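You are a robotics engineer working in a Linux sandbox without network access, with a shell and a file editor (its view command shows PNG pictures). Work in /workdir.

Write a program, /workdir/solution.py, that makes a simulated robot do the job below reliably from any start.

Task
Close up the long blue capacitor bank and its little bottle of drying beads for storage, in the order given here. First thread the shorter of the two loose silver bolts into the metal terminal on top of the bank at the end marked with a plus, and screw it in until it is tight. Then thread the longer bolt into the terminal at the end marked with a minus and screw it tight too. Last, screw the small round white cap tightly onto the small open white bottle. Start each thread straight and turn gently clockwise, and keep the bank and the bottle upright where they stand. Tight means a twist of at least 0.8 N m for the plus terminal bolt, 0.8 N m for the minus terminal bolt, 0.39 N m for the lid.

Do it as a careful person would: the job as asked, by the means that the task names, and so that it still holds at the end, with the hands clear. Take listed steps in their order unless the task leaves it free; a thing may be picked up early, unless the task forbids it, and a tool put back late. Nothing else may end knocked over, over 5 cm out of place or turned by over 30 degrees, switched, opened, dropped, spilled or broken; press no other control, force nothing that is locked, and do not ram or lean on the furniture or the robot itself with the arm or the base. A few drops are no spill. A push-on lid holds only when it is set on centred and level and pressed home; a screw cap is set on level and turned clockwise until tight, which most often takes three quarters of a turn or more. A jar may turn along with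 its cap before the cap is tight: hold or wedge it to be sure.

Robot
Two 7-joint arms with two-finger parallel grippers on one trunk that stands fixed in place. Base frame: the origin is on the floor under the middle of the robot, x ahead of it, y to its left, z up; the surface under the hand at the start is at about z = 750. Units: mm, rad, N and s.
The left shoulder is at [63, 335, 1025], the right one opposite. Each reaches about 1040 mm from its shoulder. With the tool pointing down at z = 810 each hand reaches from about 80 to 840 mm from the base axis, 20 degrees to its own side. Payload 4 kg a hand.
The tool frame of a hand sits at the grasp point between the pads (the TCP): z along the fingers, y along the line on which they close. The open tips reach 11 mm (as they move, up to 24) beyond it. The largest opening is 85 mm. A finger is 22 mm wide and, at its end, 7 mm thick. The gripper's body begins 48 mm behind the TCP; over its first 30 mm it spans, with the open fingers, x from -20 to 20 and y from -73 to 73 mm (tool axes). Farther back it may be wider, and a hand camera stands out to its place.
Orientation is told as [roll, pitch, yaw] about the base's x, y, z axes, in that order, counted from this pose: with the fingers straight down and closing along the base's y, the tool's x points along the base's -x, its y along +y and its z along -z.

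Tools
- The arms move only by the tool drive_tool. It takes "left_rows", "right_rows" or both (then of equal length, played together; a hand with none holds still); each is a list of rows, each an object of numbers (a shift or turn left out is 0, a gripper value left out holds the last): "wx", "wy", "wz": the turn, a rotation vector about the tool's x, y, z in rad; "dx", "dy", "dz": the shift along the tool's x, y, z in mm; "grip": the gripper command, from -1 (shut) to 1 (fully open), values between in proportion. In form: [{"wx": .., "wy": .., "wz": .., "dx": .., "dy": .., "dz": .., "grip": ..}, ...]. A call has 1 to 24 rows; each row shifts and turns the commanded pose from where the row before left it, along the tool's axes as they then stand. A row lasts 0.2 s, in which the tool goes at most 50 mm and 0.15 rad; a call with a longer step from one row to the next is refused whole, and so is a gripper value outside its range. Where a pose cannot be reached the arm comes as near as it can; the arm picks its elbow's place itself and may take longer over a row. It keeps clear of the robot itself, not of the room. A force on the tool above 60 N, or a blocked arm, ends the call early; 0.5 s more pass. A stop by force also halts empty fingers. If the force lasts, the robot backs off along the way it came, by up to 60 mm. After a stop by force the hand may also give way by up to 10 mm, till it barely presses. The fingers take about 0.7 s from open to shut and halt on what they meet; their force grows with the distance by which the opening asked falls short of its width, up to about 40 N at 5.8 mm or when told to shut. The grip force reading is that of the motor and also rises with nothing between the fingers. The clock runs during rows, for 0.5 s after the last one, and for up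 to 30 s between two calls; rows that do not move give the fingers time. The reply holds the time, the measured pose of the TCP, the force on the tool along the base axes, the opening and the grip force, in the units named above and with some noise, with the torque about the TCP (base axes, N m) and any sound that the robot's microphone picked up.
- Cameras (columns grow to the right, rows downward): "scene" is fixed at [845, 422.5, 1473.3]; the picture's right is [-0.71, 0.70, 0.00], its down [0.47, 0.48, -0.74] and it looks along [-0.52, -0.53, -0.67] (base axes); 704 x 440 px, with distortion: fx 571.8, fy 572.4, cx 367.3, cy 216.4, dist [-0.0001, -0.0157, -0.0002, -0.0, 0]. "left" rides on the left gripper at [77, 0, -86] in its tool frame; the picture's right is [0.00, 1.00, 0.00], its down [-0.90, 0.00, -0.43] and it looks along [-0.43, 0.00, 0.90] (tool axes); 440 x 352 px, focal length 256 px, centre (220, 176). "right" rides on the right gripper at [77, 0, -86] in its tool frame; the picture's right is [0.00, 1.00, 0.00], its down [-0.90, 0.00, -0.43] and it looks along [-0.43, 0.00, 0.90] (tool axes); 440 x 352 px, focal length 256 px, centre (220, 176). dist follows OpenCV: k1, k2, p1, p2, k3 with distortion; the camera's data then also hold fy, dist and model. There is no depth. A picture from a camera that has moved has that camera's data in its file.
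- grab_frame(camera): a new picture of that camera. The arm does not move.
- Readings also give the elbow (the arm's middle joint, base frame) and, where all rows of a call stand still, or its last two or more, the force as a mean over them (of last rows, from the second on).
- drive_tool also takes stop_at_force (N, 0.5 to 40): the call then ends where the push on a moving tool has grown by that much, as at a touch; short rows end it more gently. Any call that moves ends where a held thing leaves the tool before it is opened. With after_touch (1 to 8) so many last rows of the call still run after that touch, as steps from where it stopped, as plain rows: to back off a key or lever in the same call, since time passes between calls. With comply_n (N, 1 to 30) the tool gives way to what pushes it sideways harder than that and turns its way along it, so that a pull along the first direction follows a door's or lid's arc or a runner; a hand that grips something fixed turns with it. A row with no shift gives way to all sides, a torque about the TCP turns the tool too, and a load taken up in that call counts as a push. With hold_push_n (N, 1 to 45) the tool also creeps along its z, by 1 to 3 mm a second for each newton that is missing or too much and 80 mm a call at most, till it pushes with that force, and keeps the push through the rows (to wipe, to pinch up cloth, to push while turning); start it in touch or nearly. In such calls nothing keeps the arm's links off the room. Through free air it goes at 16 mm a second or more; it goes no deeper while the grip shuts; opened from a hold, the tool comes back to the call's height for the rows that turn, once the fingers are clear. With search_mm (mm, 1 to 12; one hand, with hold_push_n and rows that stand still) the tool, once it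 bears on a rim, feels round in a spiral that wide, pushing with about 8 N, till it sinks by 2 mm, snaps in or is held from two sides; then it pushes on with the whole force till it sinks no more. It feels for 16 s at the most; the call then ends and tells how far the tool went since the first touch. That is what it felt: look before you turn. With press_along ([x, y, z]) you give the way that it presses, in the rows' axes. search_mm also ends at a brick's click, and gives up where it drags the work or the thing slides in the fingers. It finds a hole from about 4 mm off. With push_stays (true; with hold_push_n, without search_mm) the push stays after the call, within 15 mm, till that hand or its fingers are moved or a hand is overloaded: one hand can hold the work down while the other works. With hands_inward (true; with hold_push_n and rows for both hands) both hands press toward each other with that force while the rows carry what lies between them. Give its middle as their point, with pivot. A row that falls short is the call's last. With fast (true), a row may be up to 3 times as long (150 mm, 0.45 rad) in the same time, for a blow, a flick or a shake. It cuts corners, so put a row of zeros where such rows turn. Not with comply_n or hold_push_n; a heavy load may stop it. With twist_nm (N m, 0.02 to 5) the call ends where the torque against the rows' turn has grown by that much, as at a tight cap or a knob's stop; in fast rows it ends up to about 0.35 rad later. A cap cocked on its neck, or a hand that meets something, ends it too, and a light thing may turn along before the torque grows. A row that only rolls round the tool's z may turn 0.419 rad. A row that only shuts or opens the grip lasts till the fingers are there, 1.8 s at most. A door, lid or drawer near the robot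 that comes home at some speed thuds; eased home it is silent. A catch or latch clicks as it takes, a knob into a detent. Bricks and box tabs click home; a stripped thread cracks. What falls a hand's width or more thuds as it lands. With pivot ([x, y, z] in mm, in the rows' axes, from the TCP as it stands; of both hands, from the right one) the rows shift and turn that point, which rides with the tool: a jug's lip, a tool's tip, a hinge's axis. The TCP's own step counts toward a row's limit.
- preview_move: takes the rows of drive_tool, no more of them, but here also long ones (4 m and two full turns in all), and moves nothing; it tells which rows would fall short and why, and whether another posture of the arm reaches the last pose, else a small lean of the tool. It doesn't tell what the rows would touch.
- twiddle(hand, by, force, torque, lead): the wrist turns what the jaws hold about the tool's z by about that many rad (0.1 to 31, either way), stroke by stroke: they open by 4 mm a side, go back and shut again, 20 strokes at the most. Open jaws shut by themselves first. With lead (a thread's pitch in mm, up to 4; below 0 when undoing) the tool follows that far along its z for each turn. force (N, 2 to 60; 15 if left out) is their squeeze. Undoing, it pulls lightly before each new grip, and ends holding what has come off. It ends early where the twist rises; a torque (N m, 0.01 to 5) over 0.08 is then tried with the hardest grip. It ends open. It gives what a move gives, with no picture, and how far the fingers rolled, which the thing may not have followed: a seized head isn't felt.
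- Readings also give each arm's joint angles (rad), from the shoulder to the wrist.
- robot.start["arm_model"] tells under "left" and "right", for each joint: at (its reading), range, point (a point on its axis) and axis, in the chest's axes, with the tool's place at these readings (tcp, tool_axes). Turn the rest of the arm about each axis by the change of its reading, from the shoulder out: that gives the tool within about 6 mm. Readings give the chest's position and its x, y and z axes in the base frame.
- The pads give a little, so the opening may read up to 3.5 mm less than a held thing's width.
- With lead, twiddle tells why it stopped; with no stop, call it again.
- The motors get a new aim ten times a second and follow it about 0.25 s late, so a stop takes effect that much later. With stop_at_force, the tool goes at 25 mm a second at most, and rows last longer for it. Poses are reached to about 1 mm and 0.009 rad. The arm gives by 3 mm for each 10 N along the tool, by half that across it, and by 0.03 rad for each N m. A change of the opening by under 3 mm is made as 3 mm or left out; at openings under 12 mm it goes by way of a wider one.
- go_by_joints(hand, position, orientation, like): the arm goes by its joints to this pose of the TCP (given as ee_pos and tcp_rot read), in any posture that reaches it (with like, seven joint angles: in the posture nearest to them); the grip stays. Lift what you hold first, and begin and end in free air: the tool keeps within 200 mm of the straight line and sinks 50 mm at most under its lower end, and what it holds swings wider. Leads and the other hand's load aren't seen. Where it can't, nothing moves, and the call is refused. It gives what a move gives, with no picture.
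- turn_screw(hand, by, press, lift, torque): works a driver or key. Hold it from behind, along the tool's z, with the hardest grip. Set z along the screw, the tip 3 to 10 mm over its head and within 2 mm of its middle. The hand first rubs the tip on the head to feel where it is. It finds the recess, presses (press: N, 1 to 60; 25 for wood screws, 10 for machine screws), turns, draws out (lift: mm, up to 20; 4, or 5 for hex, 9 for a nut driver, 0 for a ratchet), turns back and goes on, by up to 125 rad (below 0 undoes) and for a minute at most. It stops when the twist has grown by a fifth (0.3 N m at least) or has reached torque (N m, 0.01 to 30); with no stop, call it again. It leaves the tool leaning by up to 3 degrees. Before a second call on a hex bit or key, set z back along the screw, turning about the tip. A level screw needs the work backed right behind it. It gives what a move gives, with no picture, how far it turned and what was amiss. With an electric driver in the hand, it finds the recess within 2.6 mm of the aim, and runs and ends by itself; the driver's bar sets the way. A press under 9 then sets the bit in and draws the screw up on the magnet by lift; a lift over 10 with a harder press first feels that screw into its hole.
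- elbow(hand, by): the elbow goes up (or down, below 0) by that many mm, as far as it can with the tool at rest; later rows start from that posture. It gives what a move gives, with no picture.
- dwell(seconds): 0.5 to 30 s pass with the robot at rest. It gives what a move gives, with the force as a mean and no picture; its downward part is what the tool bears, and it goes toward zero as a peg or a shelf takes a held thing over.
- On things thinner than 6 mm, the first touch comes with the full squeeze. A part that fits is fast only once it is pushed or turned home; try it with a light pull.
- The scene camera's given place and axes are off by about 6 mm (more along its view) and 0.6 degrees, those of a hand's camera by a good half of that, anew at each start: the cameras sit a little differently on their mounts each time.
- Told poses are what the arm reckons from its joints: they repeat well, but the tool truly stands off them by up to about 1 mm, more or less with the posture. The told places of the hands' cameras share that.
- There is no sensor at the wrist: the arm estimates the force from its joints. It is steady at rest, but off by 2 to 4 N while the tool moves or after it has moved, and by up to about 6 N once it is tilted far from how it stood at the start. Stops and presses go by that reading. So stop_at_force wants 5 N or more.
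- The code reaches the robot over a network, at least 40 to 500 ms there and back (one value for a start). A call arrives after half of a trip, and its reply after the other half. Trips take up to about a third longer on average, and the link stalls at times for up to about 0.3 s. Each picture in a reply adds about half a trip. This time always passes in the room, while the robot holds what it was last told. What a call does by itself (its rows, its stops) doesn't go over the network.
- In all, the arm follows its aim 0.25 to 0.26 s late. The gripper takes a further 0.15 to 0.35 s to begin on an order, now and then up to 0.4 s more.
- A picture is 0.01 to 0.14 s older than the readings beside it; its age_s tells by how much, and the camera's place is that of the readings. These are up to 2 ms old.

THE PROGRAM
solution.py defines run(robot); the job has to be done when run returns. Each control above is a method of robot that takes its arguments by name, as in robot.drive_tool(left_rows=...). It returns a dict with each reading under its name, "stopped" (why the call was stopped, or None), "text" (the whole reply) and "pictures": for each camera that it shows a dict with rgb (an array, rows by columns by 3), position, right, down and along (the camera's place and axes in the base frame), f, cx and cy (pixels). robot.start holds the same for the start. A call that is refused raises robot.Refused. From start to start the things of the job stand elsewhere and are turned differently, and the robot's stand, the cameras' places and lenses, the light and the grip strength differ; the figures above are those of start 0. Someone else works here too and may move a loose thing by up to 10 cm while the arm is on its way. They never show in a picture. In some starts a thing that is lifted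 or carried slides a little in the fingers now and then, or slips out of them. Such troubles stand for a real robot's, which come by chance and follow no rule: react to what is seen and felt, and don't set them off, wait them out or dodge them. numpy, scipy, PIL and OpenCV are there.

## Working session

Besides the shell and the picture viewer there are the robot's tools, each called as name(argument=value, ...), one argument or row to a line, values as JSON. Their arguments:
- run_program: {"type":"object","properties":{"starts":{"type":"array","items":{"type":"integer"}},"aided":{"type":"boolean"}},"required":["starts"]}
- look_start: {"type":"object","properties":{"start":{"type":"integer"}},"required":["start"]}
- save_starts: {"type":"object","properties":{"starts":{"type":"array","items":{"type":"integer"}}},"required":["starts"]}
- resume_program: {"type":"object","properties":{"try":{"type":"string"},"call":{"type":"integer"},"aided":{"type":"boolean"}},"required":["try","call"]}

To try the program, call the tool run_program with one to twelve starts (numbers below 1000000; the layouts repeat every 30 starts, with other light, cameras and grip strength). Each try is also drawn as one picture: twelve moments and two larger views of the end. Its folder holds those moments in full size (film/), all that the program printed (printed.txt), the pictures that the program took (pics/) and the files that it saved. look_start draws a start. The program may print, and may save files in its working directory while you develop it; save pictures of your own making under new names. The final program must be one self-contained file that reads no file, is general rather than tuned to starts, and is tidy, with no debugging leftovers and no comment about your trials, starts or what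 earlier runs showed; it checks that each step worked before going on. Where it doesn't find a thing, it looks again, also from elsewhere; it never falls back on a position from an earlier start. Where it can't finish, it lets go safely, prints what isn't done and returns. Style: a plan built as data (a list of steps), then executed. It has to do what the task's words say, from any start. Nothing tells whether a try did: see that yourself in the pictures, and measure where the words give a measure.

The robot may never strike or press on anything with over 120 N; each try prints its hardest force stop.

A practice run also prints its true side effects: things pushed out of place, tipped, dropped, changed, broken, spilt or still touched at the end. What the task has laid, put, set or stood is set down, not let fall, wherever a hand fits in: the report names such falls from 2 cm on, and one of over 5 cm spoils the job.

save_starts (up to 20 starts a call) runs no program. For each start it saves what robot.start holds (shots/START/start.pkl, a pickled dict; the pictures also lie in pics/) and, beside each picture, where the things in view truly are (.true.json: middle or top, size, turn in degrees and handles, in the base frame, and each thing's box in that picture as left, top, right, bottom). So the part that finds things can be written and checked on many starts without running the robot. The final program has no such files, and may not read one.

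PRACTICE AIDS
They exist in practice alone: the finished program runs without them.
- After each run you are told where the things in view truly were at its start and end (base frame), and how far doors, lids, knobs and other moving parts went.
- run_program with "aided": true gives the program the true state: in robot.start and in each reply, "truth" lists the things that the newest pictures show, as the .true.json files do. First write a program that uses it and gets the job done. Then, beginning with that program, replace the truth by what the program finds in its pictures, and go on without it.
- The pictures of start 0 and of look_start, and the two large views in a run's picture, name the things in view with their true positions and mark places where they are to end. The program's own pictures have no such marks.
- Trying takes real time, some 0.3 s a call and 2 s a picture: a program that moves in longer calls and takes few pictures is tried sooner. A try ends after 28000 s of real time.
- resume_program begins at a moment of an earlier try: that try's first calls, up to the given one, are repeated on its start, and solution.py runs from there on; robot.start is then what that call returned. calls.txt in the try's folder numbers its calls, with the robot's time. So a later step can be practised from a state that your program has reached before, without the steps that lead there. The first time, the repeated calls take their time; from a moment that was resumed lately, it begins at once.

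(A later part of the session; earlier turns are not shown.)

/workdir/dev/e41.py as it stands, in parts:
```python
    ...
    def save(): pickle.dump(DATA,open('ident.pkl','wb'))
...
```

run_program(
  starts=[427,428,429,430,431,432,433,434,435,436],
)

```text
start 427: the program ran to its end; ended at 1409 s after 661 calls; force stops 0; side effects: none; picture: runs/107_start427/film.png
truly, at the start (base frame, mm): supercapacitor bank middle [513.0, -166.0, 821.0], turned -176.0 degrees; silica gel bottle middle [303.0, 324.0, 782.0], turned 157.0 degrees; plus terminal bolt middle [380.0, -230.0, 776.0], turned 90.0 degrees; minus terminal bolt middle [380.0, -70.0, 784.0], turned 90.0 degrees; plus terminal washer middle [380.0, -230.0, 758.0], slid to -0.2 (shut 0.0, open 27.0); minus terminal nut middle [380.0, -70.0, 765.0], turned to 90.0 degrees (shut 0.0, open 12470.0); minus terminal washer middle [380.0, -70.0, 758.0], slid to -0.2 (shut 0.0, open 43.0); lid middle [370.0, 70.0, 756.0], turned 90.0 degrees
truly, at the end (base frame, mm): supercapacitor bank middle [512.0, -166.0, 821.0], turned -176.0 degrees; silica gel bottle middle [304.0, 325.0, 782.0], turned 139.0 degrees; black box lid middle [626.0, -634.0, 813.0], turned 105.0 degrees; black storage box middle [626.0, -634.0, 789.0], turned 105.0 degrees; disc case lid middle [628.0, -640.0, 760.0], turned to -0.0 degrees (shut 0.0, open 175.0); clear disc case middle [628.0, -640.0, 754.0], turned 105.0 degrees; blank disc middle [714.0, -770.0, 811.0], turned -150.0 degrees; blank disc middle [714.0, -770.0, 809.0], turned 170.0 degrees; blank disc middle [714.0, -770.0, 807.0], turned 90.0 degrees; lid middle [304.0, 325.0, 812.0], turned -153.0 degrees; shrink-wrapped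 pack of blank discs middle [714.0, -770.0, 782.0], turned 90.0 degrees; black test probe middle [728.0, -443.0, 756.0], turned 57.0 degrees; offcut of white wire middle [695.0, -818.0, 778.0]; disc spindle middle [714.0, -770.0, 804.0], turned 90.0 degrees; red test probe middle [773.0, -502.0, 758.0], turned 89.0 degrees; black probe lead middle [772.0, -493.0, 754.0]
truly, parts that move: plus terminal washer slides from 0 (shut) to 27 (open) mm: -0.2 at the start, -0.2 to -0 on the way, -0.1 at the end; minus terminal nut turns from 0 (shut) to 12470 (open) degrees: 90 at the start, 90 to 90 on the way, 90 at the end; minus terminal washer slides from 0 (shut) to 43 (open) mm: -0.2 at the start, -0.2 to -0 on the way, -0.1 at the end; disc case lid turns from 0 (shut) to 175 (open) degrees: -0 at the start, -0 to -0 on the way, -0 at the end; black probe-end clip lever turns from 0 (shut) to 38 (open) degrees: 3.1 at the start, 3.1 to 3.1 on the way, 3.1 at the end; multimeter range dial turns from 0 (shut) to 180 (open) degrees: 54 at the start, 54 to 54 on the way, 54 at the end; red probe-end clip lever turns from 0 (shut) to 38 (open) degrees: 3.4 at the start, 3.4 to 3.4 on the way, 3.4 at the end; plus terminal nut turns from 0 (shut) to 7862 (open) degrees: 90 at the start, 90 to 90 on the way, 90 at the end
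Both bolts and the cap are screwed on.

start 428: the program ran to its end; ended at 1714 s after 649 calls; force stops 0; side effects: none; picture: runs/107_start428/film.png
truly, at the start (base frame, mm): supercapacitor bank middle [613.0, -96.0, 821.0], turned -76.0 degrees; silica gel bottle middle [513.0, 392.0, 782.0], turned 4.0 degrees; minus terminal bolt middle [430.0, -20.0, 784.0], turned 90.0 degrees; minus terminal nut middle [430.0, -20.0, 765.0], turned to 90.0 degrees (shut 0.0, open 12470.0); plus terminal bolt middle [430.0, -180.0, 776.0], turned 90.0 degrees; lid middle [420.0, 120.0, 756.0], turned 90.0 degrees; minus terminal washer middle [430.0, -20.0, 758.0], slid to -0.2 (shut 0.0, open 43.0); plus terminal nut middle [430.0, -180.0, 765.0], turned to 90.0 degrees (shut 0.0, open 7862.0); plus terminal washer middle [430.0, -180.0, 758.0], slid to -0.2 (shut 0.0, open 27.0); steel parts dish middle [700.0, 345.0, 771.0], turned 90.0 degrees; insulating tape middle [670.0, 150.0, 759.0], turned 90.0 degrees; pen pot middle [645.0, 570.0, 799.0], turned 90.0 degrees
truly, at the end (base frame, mm): supercapacitor bank middle [613.0, -96.0, 821.0], turned -77.0 degrees; silica gel bottle middle [511.0, 387.0, 782.0], turned -5.0 degrees; black box lid middle [676.0, -584.0, 813.0], turned 105.0 degrees; lid middle [511.0, 387.0, 812.0], turned -130.0 degrees; pen pot middle [645.0, 570.0, 799.0], turned 90.0 degrees; black storage box middle [676.0, -584.0, 789.0], turned 105.0 degrees; disc case lid middle [678.0, -590.0, 760.0], turned to -0.0 degrees (shut 0.0, open 175.0); clear disc case middle [678.0, -590.0, 754.0], turned 105.0 degrees; minus terminal bolt middle [652.0, -259.0, 919.0], turned 149.0 degrees; minus terminal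 nut middle [652.0, -259.0, 900.0], turned to 90.0 degrees (shut 0.0, open 12470.0); minus spring washer middle [652.0, -259.0, 896.0], slid to 0.3 (shut 0.0, open 44.0); minus terminal washer middle [652.0, -259.0, 894.0], slid to -0.1 (shut 0.0, open 43.0); steel parts dish middle [700.0, 345.0, 771.0], turned 90.0 degrees; yellow duster middle [802.0, 537.0, 751.0], its own corners [[905.0, 437.0, 751.0], [904.0, 634.0, 751.0], [706.0, 634.0, 751.0], [707.0, 437.0, 752.0]], 100% lying open
truly, parts that move: minus terminal nut turns from 0 (shut) to 12470 (open) degrees: 90 at the start, 90 to 90 on the way, 90 at the end; minus terminal washer slides from 0 (shut) to 43 (open) mm: -0.2 at the start, -0.2 to -0 on the way, -0.1 at the end; plus terminal nut turns from 0 (shut) to 7862 (open) degrees: 90 at the start, 90 to 90 on the way, 90 at the end; plus terminal washer slides from 0 (shut) to 27 (open) mm: -0.2 at the start, -0.2 to 0 on the way, -0.1 at the end; disc case lid turns from 0 (shut) to 175 (open) degrees: -0 at the start, -0 to -0 on the way, -0 at the end; minus spring washer slides from 0 (shut) to 44 (open) mm: 0.3 at the start, 0.3 to 0.3 on the way, 0.3 at the end; multimeter hold button slides from 0 (shut) to 2 (open) mm: -0 at the start, -0 to -0 on the way, -0 at the end; black probe-end clip lever turns from 0 (shut) to 38 (open) degrees: 3.1 at the start, 3.1 to 3.1 on the way, 3.1 at the end
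Both bolts and the cap are screwed on.

start 429: the program ran to its end; ended at 2427 s after 1012 calls; force stops 0; side effects: none; picture: runs/107_start429/film.png
truly, at the start (base frame, mm): supercapacitor bank middle [515.0, -127.0, 821.0], turned 93.0 degrees; silica gel bottle middle [489.0, 160.0, 782.0], turned -80.0 degrees; plus terminal bolt middle [330.0, -180.0, 776.0], turned 90.0 degrees; plus terminal nut middle [330.0, -180.0, 765.0], turned to 90.0 degrees (shut 0.0, open 7862.0); plus terminal washer middle [330.0, -180.0, 758.0], slid to -0.2 (shut 0.0, open 27.0); minus terminal bolt middle [330.0, -20.0, 784.0], turned 90.0 degrees; lid middle [320.0, 120.0, 756.0], turned 90.0 degrees; minus terminal nut middle [330.0, -20.0, 765.0], turned to 90.0 degrees (shut 0.0, open 12470.0); insulating tape middle [570.0, 150.0, 759.0], turned 90.0 degrees; minus terminal washer middle [330.0, -20.0, 758.0], slid to -0.2 (shut 0.0, open 43.0); nine-volt battery middle [668.0, 165.0, 774.0], turned 75.0 degrees; steel parts dish middle [600.0, 345.0, 771.0], turned 90.0 degrees; nine-volt battery middle [680.0, 115.0, 774.0], turned 100.0 degrees; round battery middle [665.0, 240.0, 757.0], turned 78.0 degrees
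truly, at the end (base frame, mm): supercapacitor bank middle [515.0, -128.0, 821.0], turned 92.0 degrees; silica gel bottle middle [490.0, 160.0, 782.0], turned -80.0 degrees; black box lid middle [576.0, -584.0, 813.0], turned 105.0 degrees; black storage box middle [576.0, -584.0, 789.0], turned 105.0 degrees; disc case lid middle [578.0, -590.0, 760.0], turned to -0.0 degrees (shut 0.0, open 175.0); clear disc case middle [578.0, -590.0, 754.0], turned 105.0 degrees; plus terminal bolt middle [518.0, -287.0, 911.0], turned 167.0 degrees; blank disc middle [663.0, -721.0, 811.0], turned -150.0 degrees; blank disc middle [663.0, -720.0, 809.0], turned 170.0 degrees; blank disc middle [663.0, -720.0, 807.0], turned 90.0 degrees; plus terminal nut middle [518.0, -287.0, 900.0], turned to 90.0 degrees (shut 0.0, open 7862.0); plus terminal washer middle [518.0, -287.0, 894.0], slid to -0.1 (shut 0.0, open 27.0); shrink-wrapped pack of blank discs middle [664.0, -721.0, 782.0], turned 90.0 degrees; offcut of white wire middle [644.0, -769.0, 778.0]; disc spindle middle [664.0, -721.0, 804.0], turned 90.0 degrees; steel parts dish middle [600.0, 345.0, 771.0], turned 90.0 degrees
truly, parts that move: plus terminal nut turns from 0 (shut) to 7862 (open) degrees: 90 at the start, 90 to 90 on the way, 90 at the end; plus terminal washer slides from 0 (shut) to 27 (open) mm: -0.2 at the start, -0.2 to -0 on the way, -0.1 at the end; minus terminal nut turns from 0 (shut) to 12470 (open) degrees: 90 at the start, 90 to 90 on the way, 90 at the end; minus terminal washer slides from 0 (shut) to 43 (open) mm: -0.2 at the start, -0.2 to 0 on the way, -0.1 at the end; disc case lid turns from 0 (shut) to 175 (open) degrees: -0 at the start, -0 to -0 on the way, -0 at the end; black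 probe-end clip lever turns from 0 (shut) to 38 (open) degrees: 3.1 at the start, 3.1 to 3.1 on the way, 3.1 at the end; red probe-end clip lever turns from 0 (shut) to 38 (open) degrees: 3.4 at the start, 3.4 to 3.4 on the way, 3.4 at the end; multimeter range dial turns from 0 (shut) to 180 (open) degrees: 54 at the start, 54 to 54 on the way, 54 at the end
Could not thread the long bolt into the minus terminal: the left hand was stopped in row 3 (left hand): the force on the tool changed by as much as was asked; the commanded pose now lies on the row's line, as far along as the tool got.
Could not stand the long bolt up if it lies: the long bolt slipped from the fingers.
Could not stand the long bolt up if it lies: the left hand was stopped in row 1 (left hand): the held thing left the tool; the commanded pose is now the measured one.
Could not thread the long bolt into the minus terminal: the right hand was stopped in row 10 (right hand): the held thing left the tool; the commanded pose is now the measured one.
Both bolts and the cap are screwed on.

start 430: the program ran to its end; ended at 1405 s after 643 calls; force stops 0; side effects: none; picture: runs/107_start430/film.png
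truly, at the start (base frame, mm): supercapacitor bank middle [579.0, -163.0, 821.0], turned 116.0 degrees; silica gel bottle middle [457.0, 418.0, 782.0], turned 28.0 degrees; plus terminal bolt middle [430.0, -180.0, 776.0], turned 90.0 degrees; minus terminal bolt middle [430.0, -20.0, 784.0], turned 90.0 degrees; plus terminal washer middle [430.0, -180.0, 758.0], slid to -0.2 (shut 0.0, open 27.0); minus terminal nut middle [430.0, -20.0, 765.0], turned to 90.0 degrees (shut 0.0, open 12470.0); minus terminal washer middle [430.0, -20.0, 758.0], slid to -0.2 (shut 0.0, open 43.0); lid middle [420.0, 120.0, 756.0], turned 90.0 degrees; steel parts dish middle [700.0, 345.0, 771.0], turned 90.0 degrees
truly, at the end (base frame, mm): supercapacitor bank middle [578.0, -163.0, 821.0], turned 114.0 degrees; silica gel bottle middle [457.0, 418.0, 782.0], turned 28.0 degrees; lid middle [457.0, 418.0, 812.0], turned -132.0 degrees; black box lid middle [676.0, -584.0, 813.0], turned 105.0 degrees; pen pot middle [645.0, 570.0, 799.0], turned 90.0 degrees; black storage box middle [676.0, -584.0, 789.0], turned 105.0 degrees; plus terminal bolt middle [643.0, -308.0, 911.0], turned -140.0 degrees; disc case lid middle [678.0, -590.0, 760.0], turned to -0.0 degrees (shut 0.0, open 175.0); plus terminal nut middle [643.0, -308.0, 900.0], turned to 90.0 degrees (shut 0.0, open 7862.0); plus terminal washer middle [643.0, -308.0, 894.0], slid to -0.1 (shut 0.0, open 27.0); clear disc case middle [678.0, -590.0, 754.0], turned 105.0 degrees; blank disc middle [763.0, -721.0, 811.0], turned -150.0 degrees; blank disc middle [763.0, -720.0, 809.0], turned 170.0 degrees; shrink-wrapped pack of blank discs middle [764.0, -721.0, 782.0], turned 90.0 degrees; offcut of white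 wire middle [744.0, -769.0, 778.0]; steel parts dish middle [700.0, 345.0, 771.0], turned 90.0 degrees
truly, parts that move: plus terminal washer slides from 0 (shut) to 27 (open) mm: -0.2 at the start, -0.2 to -0 on the way, -0.1 at the end; minus terminal nut turns from 0 (shut) to 12470 (open) degrees: 90 at the start, 90 to 90 on the way, 90 at the end; minus terminal washer slides from 0 (shut) to 43 (open) mm: -0.2 at the start, -0.2 to -0 on the way, -0.1 at the end; disc case lid turns from 0 (shut) to 175 (open) degrees: -0 at the start, -0 to -0 on the way, -0 at the end; black probe-end clip lever turns from 0 (shut) to 38 (open) degrees: 3.1 at the start, 3.1 to 3.1 on the way, 3.1 at the end; plus terminal nut turns from 0 (shut) to 7862 (open) degrees: 90 at the start, 90 to 90 on the way, 90 at the end; multimeter range dial turns from 0 (shut) to 180 (open) degrees: 54 at the start, 54 to 54 on the way, 54 at the end; minus spring washer slides from 0 (shut) to 44 (open) mm: 0.3 at the start, 0.3 to 0.3 on the way, 0.3 at the end
Both bolts and the cap are screwed on.

start 431: the program ran to its end; ended at 1552 s after 618 calls; force stops 0; side effects: none; picture: runs/107_start431/film.png
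truly, at the start (base frame, mm): supercapacitor bank middle [606.0, -148.0, 821.0], turned 126.0 degrees; silica gel bottle middle [433.0, 247.0, 782.0], turned -162.0 degrees; plus terminal bolt middle [430.0, -180.0, 776.0], turned 90.0 degrees; plus terminal nut middle [430.0, -180.0, 765.0], turned to 90.0 degrees (shut 0.0, open 7862.0); plus terminal washer middle [430.0, -180.0, 758.0], slid to -0.2 (shut 0.0, open 27.0); minus terminal bolt middle [430.0, -20.0, 784.0], turned 90.0 degrees; minus terminal nut middle [430.0, -20.0, 765.0], turned to 90.0 degrees (shut 0.0, open 12470.0); minus terminal washer middle [430.0, -20.0, 758.0], slid to -0.2 (shut 0.0, open 43.0); lid middle [420.0, 120.0, 756.0], turned 90.0 degrees; insulating tape middle [670.0, 150.0, 759.0], turned 90.0 degrees
truly, at the end (base frame, mm): supercapacitor bank middle [606.0, -147.0, 821.0], turned 125.0 degrees; silica gel bottle middle [433.0, 248.0, 782.0], turned -165.0 degrees; black box lid middle [676.0, -584.0, 813.0], turned 105.0 degrees; pen pot middle [645.0, 570.0, 799.0], turned 90.0 degrees; black storage box middle [676.0, -584.0, 789.0], turned 105.0 degrees; disc case lid middle [678.0, -590.0, 760.0], turned to -0.0 degrees (shut 0.0, open 175.0); clear disc case middle [678.0, -590.0, 754.0], turned 105.0 degrees; plus terminal bolt middle [697.0, -277.0, 911.0], turned -169.0 degrees; plus terminal nut middle [697.0, -277.0, 900.0], turned to 90.0 degrees (shut 0.0, open 7862.0); plus terminal washer middle [697.0, -277.0, 894.0], slid to -0.1 (shut 0.0, open 27.0); lid middle [433.0, 248.0, 812.0], turned -147.0 degrees; steel parts dish middle [700.0, 345.0, 771.0], turned 90.0 degrees
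truly, parts that move: plus terminal nut turns from 0 (shut) to 7862 (open) degrees: 90 at the start, 90 to 90 on the way, 90 at the end; plus terminal washer slides from 0 (shut) to 27 (open) mm: -0.2 at the start, -0.2 to -0 on the way, -0.1 at the end; minus terminal nut turns from 0 (shut) to 12470 (open) degrees: 90 at the start, 90 to 90 on the way, 90 at the end; minus terminal washer slides from 0 (shut) to 43 (open) mm: -0.2 at the start, -0.2 to -0 on the way, -0.1 at the end; disc case lid turns from 0 (shut) to 175 (open) degrees: -0 at the start, -0 to -0 on the way, -0 at the end; minus spring washer slides from 0 (shut) to 44 (open) mm: 0.3 at the start, 0.3 to 0.3 on the way, 0.3 at the end; plus spring washer slides from 0 (shut) to 28 (open) mm: 0.3 at the start, 0.3 to 0.3 on the way, 0.3 at the end; multimeter range dial turns from 0 (shut) to 180 (open) degrees: 54 at the start, 54 to 54 on the way, 54 at the end
Both bolts and the cap are screwed on.

start 432: the program ran to its end; ended at 1664 s after 694 calls; force stops 0; side effects: none; picture: runs/107_start432/film.png
truly, at the start (base frame, mm): supercapacitor bank middle [528.0, -23.0, 821.0], turned 122.0 degrees; silica gel bottle middle [464.0, 424.0, 782.0], turned 163.0 degrees; black box lid middle [576.0, -534.0, 813.0], turned 105.0 degrees; black storage box middle [576.0, -534.0, 789.0], turned 105.0 degrees; disc case lid middle [578.0, -540.0, 760.0], turned to -0.0 degrees (shut 0.0, open 175.0); clear disc case middle [578.0, -540.0, 754.0], turned 105.0 degrees; blank disc middle [664.0, -670.0, 811.0], turned -150.0 degrees; blank disc middle [664.0, -670.0, 809.0], turned 170.0 degrees; blank disc middle [664.0, -670.0, 807.0], turned 90.0 degrees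; steel parts dish middle [600.0, 395.0, 771.0], turned 90.0 degrees; shrink-wrapped pack of blank discs middle [664.0, -670.0, 782.0], turned 90.0 degrees; offcut of white wire middle [644.0, -718.0, 778.0]; disc spindle middle [664.0, -670.0, 804.0], turned 90.0 degrees; pen pot middle [545.0, 620.0, 799.0], turned 90.0 degrees; round battery middle [665.0, 291.0, 757.0], turned 78.0 degrees; insulating tape middle [570.0, 200.0, 759.0], turned 90.0 degrees
truly, at the end (base frame, mm): supercapacitor bank middle [527.0, -22.0, 821.0], turned 121.0 degrees; silica gel bottle middle [464.0, 426.0, 782.0], turned 158.0 degrees; black box lid middle [576.0, -534.0, 813.0], turned 105.0 degrees; pen pot middle [545.0, 620.0, 799.0], turned 90.0 degrees; lid middle [464.0, 426.0, 812.0], turned -115.0 degrees; disc case lid middle [578.0, -540.0, 760.0], turned to -0.0 degrees (shut 0.0, open 175.0); clear disc case middle [578.0, -540.0, 754.0], turned 105.0 degrees; shrink-wrapped pack of blank discs middle [664.0, -670.0, 782.0], turned 90.0 degrees; offcut of white wire middle [644.0, -718.0, 778.0]; disc spindle middle [664.0, -670.0, 804.0], turned 90.0 degrees; steel parts dish middle [600.0, 395.0, 771.0], turned 90.0 degrees; yellow duster middle [702.0, 587.0, 751.0], its own corners [[805.0, 487.0, 751.0], [804.0, 684.0, 751.0], [605.0, 684.0, 751.0], [607.0, 487.0, 752.0]], 100% lying open; red test probe middle [723.0, -402.0, 758.0], turned 89.0 degrees; black test probe middle [678.0, -343.0, 756.0], turned 57.0 degrees; black probe lead middle [722.0, -393.0, 754.0]
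truly, parts that move: disc case lid turns from 0 (shut) to 175 (open) degrees: -0 at the start, -0 to -0 on the way, -0 at the end; power strip switch turns from -11 (shut) to 11 (open) degrees: -11 at the start, -11 to -11 on the way, -11 at the end; minus terminal nut turns from 0 (shut) to 12470 (open) degrees: 90 at the start, 90 to 90 on the way, 90 at the end; minus terminal washer slides from 0 (shut) to 43 (open) mm: -0.2 at the start, -0.2 to -0 on the way, -0.1 at the end; plus terminal nut turns from 0 (shut) to 7862 (open) degrees: 90 at the start, 90 to 90 on the way, 90 at the end; plus terminal washer slides from 0 (shut) to 27 (open) mm: -0.2 at the start, -0.2 to -0 on the way, -0.1 at the end; black probe-end clip lever turns from 0 (shut) to 38 (open) degrees: 3.1 at the start, 3.1 to 3.1 on the way, 3.1 at the end; multimeter range dial turns from 0 (shut) to 180 (open) degrees: 54 at the start, 54 to 54 on the way, 54 at the end
Both bolts and the cap are screwed on.

start 433: the program ran to its end; ended at 1533 s after 651 calls; force stops 0; side effects: none; picture: runs/107_start433/film.png
truly, at the start (base frame, mm): supercapacitor bank middle [501.0, -180.0, 821.0], turned -1.0 degrees; silica gel bottle middle [306.0, 13.0, 782.0], turned -57.0 degrees; insulating tape middle [620.0, 50.0, 759.0], turned 90.0 degrees; nine-volt battery middle [718.0, 65.0, 774.0], turned 75.0 degrees; nine-volt battery middle [730.0, 15.0, 774.0], turned 100.0 degrees; lid middle [370.0, 20.0, 756.0], turned 90.0 degrees; minus terminal bolt middle [380.0, -120.0, 784.0], turned 90.0 degrees; plus terminal bolt middle [380.0, -280.0, 776.0], turned 90.0 degrees; round battery middle [715.0, 141.0, 757.0], turned 78.0 degrees; minus terminal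 nut middle [380.0, -120.0, 765.0], turned to 90.0 degrees (shut 0.0, open 12470.0); steel parts dish middle [650.0, 245.0, 771.0], turned 90.0 degrees; plus terminal washer middle [380.0, -280.0, 758.0], slid to -0.2 (shut 0.0, open 27.0); minus terminal washer middle [380.0, -120.0, 758.0], slid to -0.2 (shut 0.0, open 43.0); round battery middle [750.0, 141.0, 757.0], turned 98.0 degrees
truly, at the end (base frame, mm): supercapacitor bank middle [502.0, -181.0, 821.0], turned -1.0 degrees; silica gel bottle middle [307.0, 18.0, 782.0], turned -49.0 degrees; black box lid middle [626.0, -684.0, 813.0], turned 105.0 degrees; black storage box middle [626.0, -684.0, 789.0], turned 105.0 degrees; disc case lid middle [628.0, -690.0, 760.0], turned to -0.0 degrees (shut 0.0, open 175.0); clear disc case middle [628.0, -690.0, 754.0], turned 105.0 degrees; plus terminal bolt middle [343.0, -176.0, 911.0], turned -88.0 degrees; plus terminal nut middle [343.0, -176.0, 900.0], turned to 90.0 degrees (shut 0.0, open 7862.0)
truly, parts that move: minus terminal nut turns from 0 (shut) to 12470 (open) degrees: 90 at the start, 90 to 90 on the way, 90 at the end; plus terminal washer slides from 0 (shut) to 27 (open) mm: -0.2 at the start, -0.2 to 0 on the way, -0.1 at the end; minus terminal washer slides from 0 (shut) to 43 (open) mm: -0.2 at the start, -0.2 to 0 on the way, -0.1 at the end; disc case lid turns from 0 (shut) to 175 (open) degrees: -0 at the start, -0 to -0 on the way, -0 at the end; red probe-end clip lever turns from 0 (shut) to 38 (open) degrees: 3.4 at the start, 3.4 to 3.4 on the way, 3.4 at the end; black probe-end clip lever turns from 0 (shut) to 38 (open) degrees: 3.1 at the start, 3.1 to 3.1 on the way, 3.1 at the end; multimeter range dial turns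 from 0 (shut) to 180 (open) degrees: 54 at the start, 54 to 54 on the way, 54 at the end; plus terminal nut turns from 0 (shut) to 7862 (open) degrees: 90 at the start, 90 to 90 on the way, 90 at the end
Both bolts and the cap are screwed on.

start 434: the program ran to its end; ended at 1332 s after 597 calls; force stops 0; side effects: none; picture: runs/107_start434/film.png
truly, at the start (base frame, mm): supercapacitor bank middle [452.0, -165.0, 821.0], turned -110.0 degrees; silica gel bottle middle [396.0, 302.0, 782.0], turned 104.0 degrees; minus terminal bolt middle [330.0, -70.0, 784.0], turned 90.0 degrees; plus terminal bolt middle [330.0, -230.0, 776.0], turned 90.0 degrees; minus terminal nut middle [330.0, -70.0, 765.0], turned to 90.0 degrees (shut 0.0, open 12470.0); minus terminal washer middle [330.0, -70.0, 758.0], slid to -0.2 (shut 0.0, open 43.0); plus terminal nut middle [330.0, -230.0, 765.0], turned to 90.0 degrees (shut 0.0, open 7862.0); plus terminal washer middle [330.0, -230.0, 758.0], slid to -0.2 (shut 0.0, open 27.0); lid middle [320.0, 70.0, 756.0], turned 90.0 degrees; insulating tape middle [570.0, 100.0, 759.0], turned 90.0 degrees
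truly, at the end (base frame, mm): supercapacitor bank middle [452.0, -165.0, 821.0], turned -111.0 degrees; silica gel bottle middle [397.0, 301.0, 782.0], turned 113.0 degrees; black box lid middle [576.0, -634.0, 813.0], turned 105.0 degrees; black storage box middle [576.0, -634.0, 789.0], turned 105.0 degrees; minus terminal bolt middle [392.0, -321.0, 919.0], turned 146.0 degrees; disc case lid middle [578.0, -640.0, 760.0], turned to -0.0 degrees (shut 0.0, open 175.0); minus terminal nut middle [392.0, -321.0, 900.0], turned to 90.0 degrees (shut 0.0, open 12470.0); minus terminal washer middle [392.0, -321.0, 894.0], slid to -0.1 (shut 0.0, open 43.0); clear disc case middle [578.0, -640.0, 754.0], turned 105.0 degrees; lid middle [397.0, 301.0, 812.0], turned -124.0 degrees; black test probe middle [678.0, -443.0, 756.0], turned 57.0 degrees; red test probe middle [722.0, -503.0, 758.0], turned 89.0 degrees; disc spindle middle [664.0, -771.0, 804.0], turned 90.0 degrees; black probe lead middle [722.0, -493.0, 754.0]; red probe-end clip lever middle [724.0, -433.0, 764.0], turned to 3.4 degrees (shut 0.0, open 38.0); red probe-end clip middle [727.0, -430.0, 758.0], turned -95.0 degrees
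truly, parts that move: minus terminal nut turns from 0 (shut) to 12470 (open) degrees: 90 at the start, 90 to 90 on the way, 90 at the end; minus terminal washer slides from 0 (shut) to 43 (open) mm: -0.2 at the start, -0.2 to 0 on the way, -0.1 at the end; plus terminal nut turns from 0 (shut) to 7862 (open) degrees: 90 at the start, 90 to 90 on the way, 90 at the end; plus terminal washer slides from 0 (shut) to 27 (open) mm: -0.2 at the start, -0.2 to -0 on the way, -0.1 at the end; disc case lid turns from 0 (shut) to 175 (open) degrees: -0 at the start, -0 to -0 on the way, -0 at the end; red probe-end clip lever turns from 0 (shut) to 38 (open) degrees: 3.4 at the start, 3.4 to 3.4 on the way, 3.4 at the end; black probe-end clip lever turns from 0 (shut) to 38 (open) degrees: 3.1 at the start, 3.1 to 3.1 on the way, 3.1 at the end; multimeter range dial turns from 0 (shut) to 180 (open) degrees: 54 at the start, 54 to 54 on the way, 54 at the end
Both bolts and the cap are screwed on.

start 435: the program ran to its end; ended at 1612 s after 663 calls; force stops 0; side effects: none; picture: runs/107_start435/film.png
truly, at the start (base frame, mm): supercapacitor bank middle [558.0, -123.0, 821.0], turned -72.0 degrees; silica gel bottle middle [338.0, 441.0, 782.0], turned -24.0 degrees; minus terminal bolt middle [330.0, -20.0, 784.0], turned 90.0 degrees; plus terminal bolt middle [330.0, -180.0, 776.0], turned 90.0 degrees; steel parts dish middle [600.0, 345.0, 771.0], turned 90.0 degrees; minus terminal nut middle [330.0, -20.0, 765.0], turned to 90.0 degrees (shut 0.0, open 12470.0); plus terminal washer middle [330.0, -180.0, 758.0], slid to -0.2 (shut 0.0, open 27.0); minus terminal washer middle [330.0, -20.0, 758.0], slid to -0.2 (shut 0.0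, open 43.0); insulating tape middle [570.0, 150.0, 759.0], turned 90.0 degrees; lid middle [320.0, 120.0, 756.0], turned 90.0 degrees; pen pot middle [545.0, 570.0, 799.0], turned 90.0 degrees; round battery middle [665.0, 241.0, 757.0], turned 78.0 degrees; nine-volt battery middle [668.0, 165.0, 774.0], turned 75.0 degrees; round battery middle [700.0, 241.0, 757.0], turned 98.0 degrees
truly, at the end (base frame, mm): supercapacitor bank middle [558.0, -123.0, 821.0], turned -73.0 degrees; silica gel bottle middle [336.0, 441.0, 782.0], turned -26.0 degrees; black box lid middle [576.0, -584.0, 813.0], turned 105.0 degrees; pen pot middle [545.0, 570.0, 799.0], turned 90.0 degrees; black storage box middle [576.0, -584.0, 789.0], turned 105.0 degrees; lid middle [336.0, 441.0, 812.0], turned -111.0 degrees; disc case lid middle [578.0, -590.0, 760.0], turned to -0.0 degrees (shut 0.0, open 175.0); clear disc case middle [578.0, -590.0, 754.0], turned 105.0 degrees; minus terminal bolt middle [608.0, -283.0, 919.0], turned 147.0 degrees; minus terminal nut middle [608.0, -283.0, 900.0], turned to 90.0 degrees (shut 0.0, open 12470.0); minus terminal washer middle [608.0, -283.0, 894.0], slid to -0.1 (shut 0.0, open 43.0); yellow duster middle [702.0, 537.0, 751.0], its own corners [[805.0, 437.0, 751.0], [804.0, 634.0, 751.0], [605.0, 634.0, 751.0], [607.0, 437.0, 752.0]], 100% lying open; steel parts dish middle [600.0, 345.0, 771.0], turned 90.0 degrees; red test probe middle [723.0, -452.0, 758.0], turned 89.0 degrees; black test probe middle [678.0, -393.0, 756.0], turned 57.0 degrees; black probe lead middle [722.0, -443.0, 754.0]
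truly, parts that move: minus terminal nut turns from 0 (shut) to 12470 (open) degrees: 90 at the start, 90 to 90 on the way, 90 at the end; plus terminal washer slides from 0 (shut) to 27 (open) mm: -0.2 at the start, -0.2 to -0 on the way, -0.1 at the end; minus terminal washer slides from 0 (shut) to 43 (open) mm: -0.2 at the start, -0.2 to -0 on the way, -0.1 at the end; disc case lid turns from 0 (shut) to 175 (open) degrees: -0 at the start, -0 to -0 on the way, -0 at the end; red probe-end clip lever turns from 0 (shut) to 38 (open) degrees: 3.4 at the start, 3.4 to 3.4 on the way, 3.4 at the end; plus terminal nut turns from 0 (shut) to 7862 (open) degrees: 90 at the start, 90 to 90 on the way, 90 at the end; black probe-end clip lever turns from 0 (shut) to 38 (open) degrees: 3.1 at the start, 3.1 to 3.1 on the way, 3.1 at the end; multimeter range dial turns from 0 (shut) to 180 (open) degrees: 54 at the start, 54 to 54 on the way, 54 at the end
Both bolts and the cap are screwed on.

start 436: the program ran to its end; ended at 1448 s after 600 calls; force stops 0; side effects: none; picture: runs/107_start436/film.png
truly, at the start (base frame, mm): supercapacitor bank middle [589.0, -72.0, 821.0], turned -87.0 degrees; silica gel bottle middle [461.0, 497.0, 782.0], turned -72.0 degrees; minus terminal bolt middle [380.0, 30.0, 784.0], turned 90.0 degrees; plus terminal bolt middle [380.0, -130.0, 776.0], turned 90.0 degrees; minus terminal nut middle [380.0, 30.0, 765.0], turned to 90.0 degrees (shut 0.0, open 12470.0); minus terminal washer middle [380.0, 30.0, 758.0], slid to -0.2 (shut 0.0, open 43.0); plus terminal nut middle [380.0, -130.0, 765.0], turned to 90.0 degrees (shut 0.0, open 7862.0); plus terminal washer middle [380.0, -130.0, 758.0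], slid to -0.2 (shut 0.0, open 27.0); steel parts dish middle [650.0, 395.0, 771.0], turned 90.0 degrees; lid middle [370.0, 170.0, 756.0], turned 90.0 degrees; pen pot middle [595.0, 620.0, 799.0], turned 90.0 degrees
truly, at the end (base frame, mm): supercapacitor bank middle [588.0, -71.0, 821.0], turned -88.0 degrees; silica gel bottle middle [459.0, 496.0, 782.0], turned -66.0 degrees; lid middle [459.0, 496.0, 812.0], turned -114.0 degrees; black box lid middle [626.0, -534.0, 813.0], turned 105.0 degrees; pen pot middle [595.0, 620.0, 799.0], turned 90.0 degrees; black storage box middle [626.0, -534.0, 789.0], turned 105.0 degrees; disc case lid middle [628.0, -540.0, 760.0], turned to -0.0 degrees (shut 0.0, open 175.0); clear disc case middle [628.0, -540.0, 754.0], turned 105.0 degrees; minus terminal bolt middle [596.0, -238.0, 919.0], turned 150.0 degrees; steel parts dish middle [650.0, 395.0, 771.0], turned 90.0 degrees; minus terminal nut middle [596.0, -238.0, 900.0], turned to 90.0 degrees (shut 0.0, open 12470.0); minus spring washer middle [596.0, -238.0, 896.0], slid to 0.3 (shut 0.0, open 44.0); minus terminal washer middle [596.0, -238.0, 894.0], slid to -0.1 (shut 0.0, open 43.0); yellow duster middle [752.0, 587.0, 751.0], its own corners [[855.0, 487.0, 751.0], [854.0, 684.0, 751.0], [655.0, 684.0, 751.0], [657.0, 487.0, 752.0]], 100% lying open
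truly, parts that move: minus terminal nut turns from 0 (shut) to 12470 (open) degrees: 90 at the start, 90 to 90 on the way, 90 at the end; minus terminal washer slides from 0 (shut) to 43 (open) mm: -0.2 at the start, -0.2 to -0 on the way, -0.1 at the end; plus terminal nut turns from 0 (shut) to 7862 (open) degrees: 90 at the start, 90 to 90 on the way, 90 at the end; plus terminal washer slides from 0 (shut) to 27 (open) mm: -0.2 at the start, -0.2 to 0 on the way, -0.1 at the end; disc case lid turns from 0 (shut) to 175 (open) degrees: -0 at the start, -0 to -0 on the way, -0 at the end; minus spring washer slides from 0 (shut) to 44 (open) mm: 0.3 at the start, 0.3 to 0.3 on the way, 0.3 at the end; multimeter hold button slides from 0 (shut) to 2 (open) mm: -0 at the start, -0 to -0 on the way, -0 at the end; black probe-end clip lever turns from 0 (shut) to 38 (open) degrees: 3.1 at the start, 3.1 to 3.1 on the way, 3.1 at the end
Both bolts and the cap are screwed on.
```

```bash
cd /workdir; cmp solution.py dev/bak13/solution_107.py && echo "final = tested"; grep -n "#" solution.py | cut -c1-150 | head -30; python3 -c "
from PIL import Image, ImageDraw
import glob
m=Image.new('RGB',(4*560,3*350))
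for i,s in enumerate(range(427,437)):
    f=sorted(glob.glob(f'runs/107_start{s}/film/*.png'))[-1]
    im=Image.open(f).convert('RGB').resize((560,350)); ImageDraw.Draw(im).text((4,4),str(s),fill='yellow'); m.paste(im,(i%4*560,i//4*350))
m.save('dev/m_end107.png')"
```

```text
final = tested
1120:        if score < least and earlier and not upright:  # the hand's own shadow may have dimmed it
1576:        cap = seen + max(0.0, (cap - seen) @ ahead) * ahead  # of both distances the greater gives the safer grip
```

View /workdir/dev/m_end107.png

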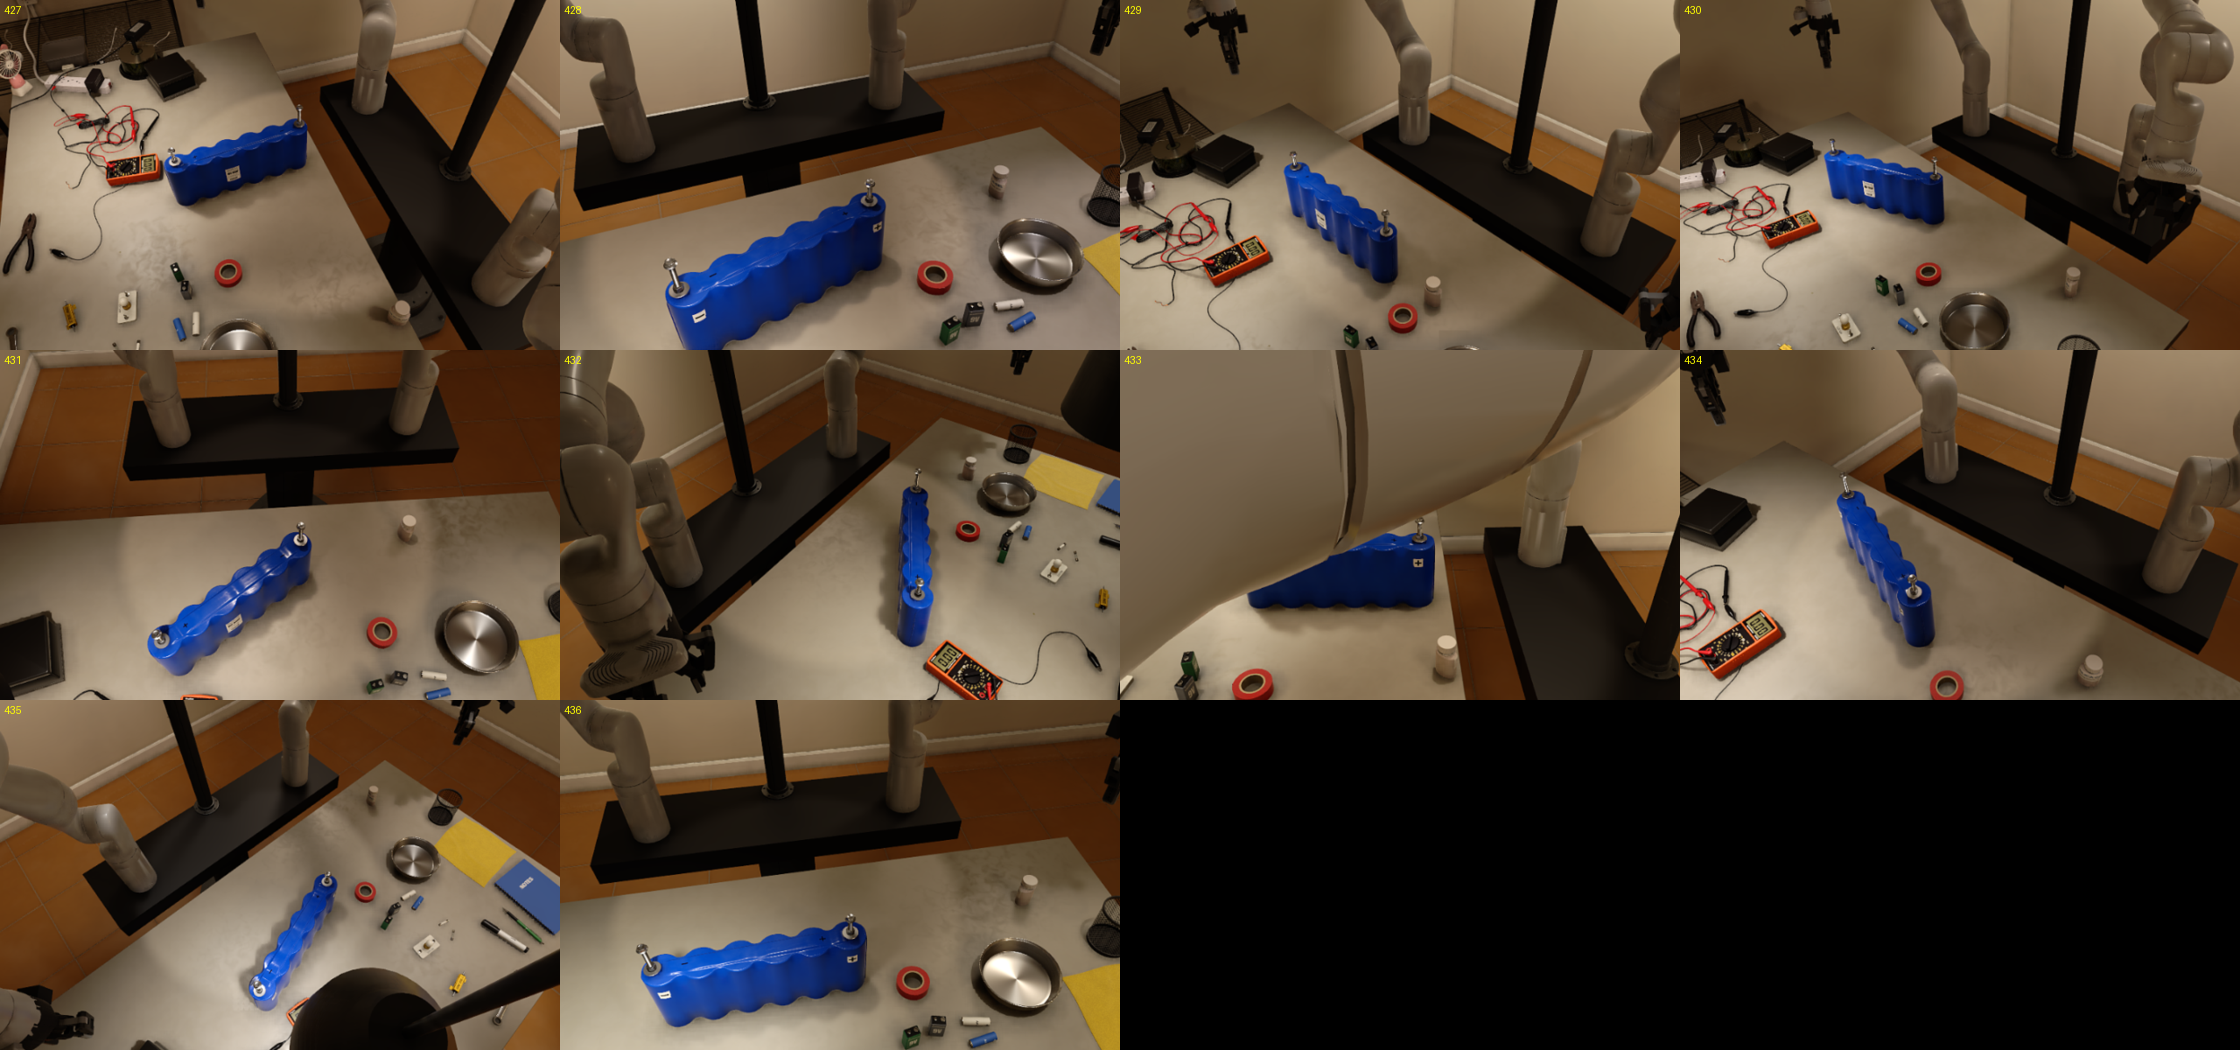

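View /workdir/runs/107_start433/film.png

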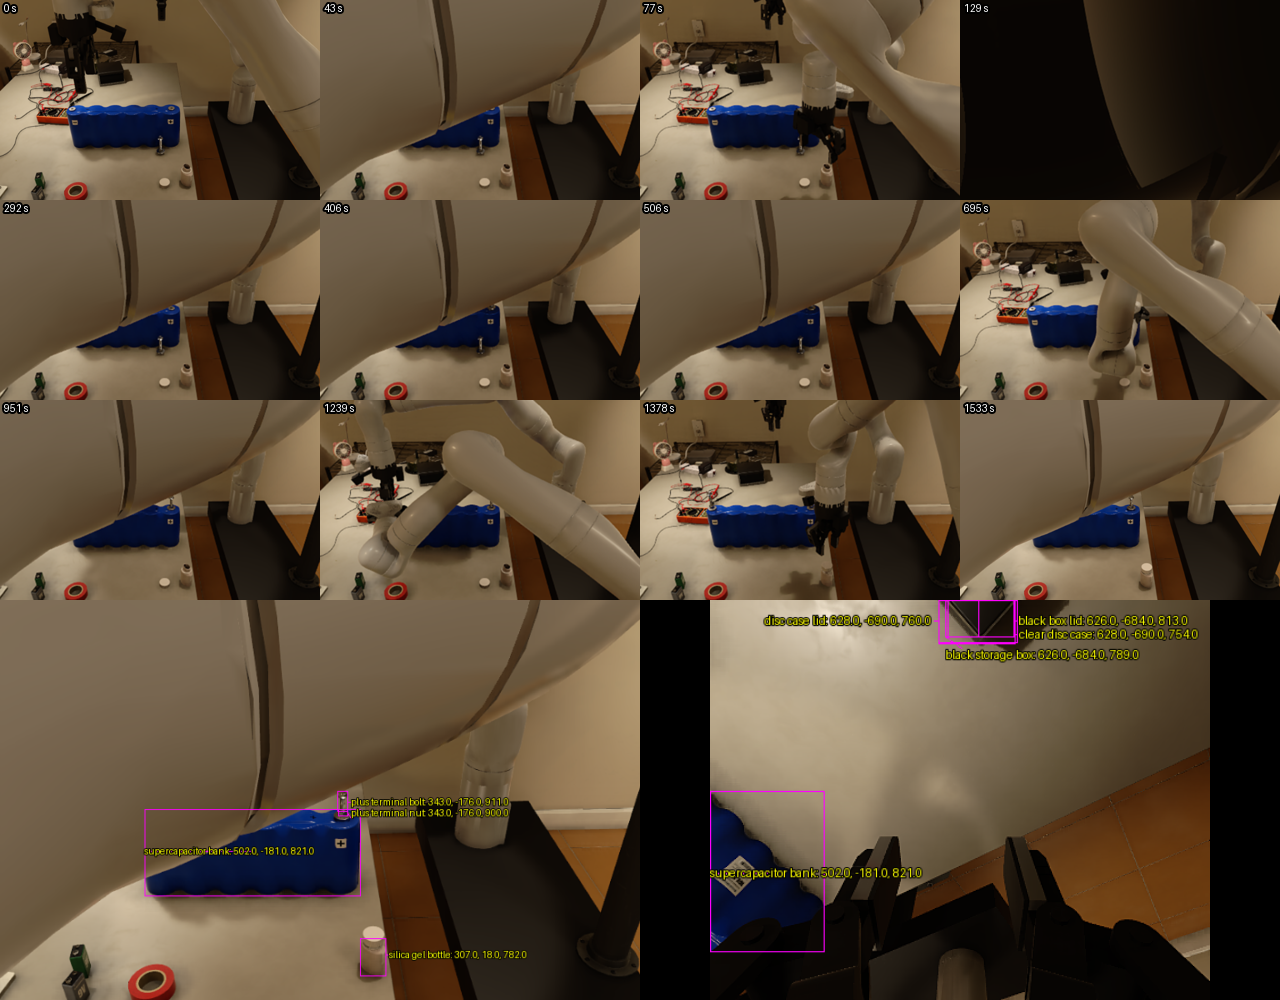

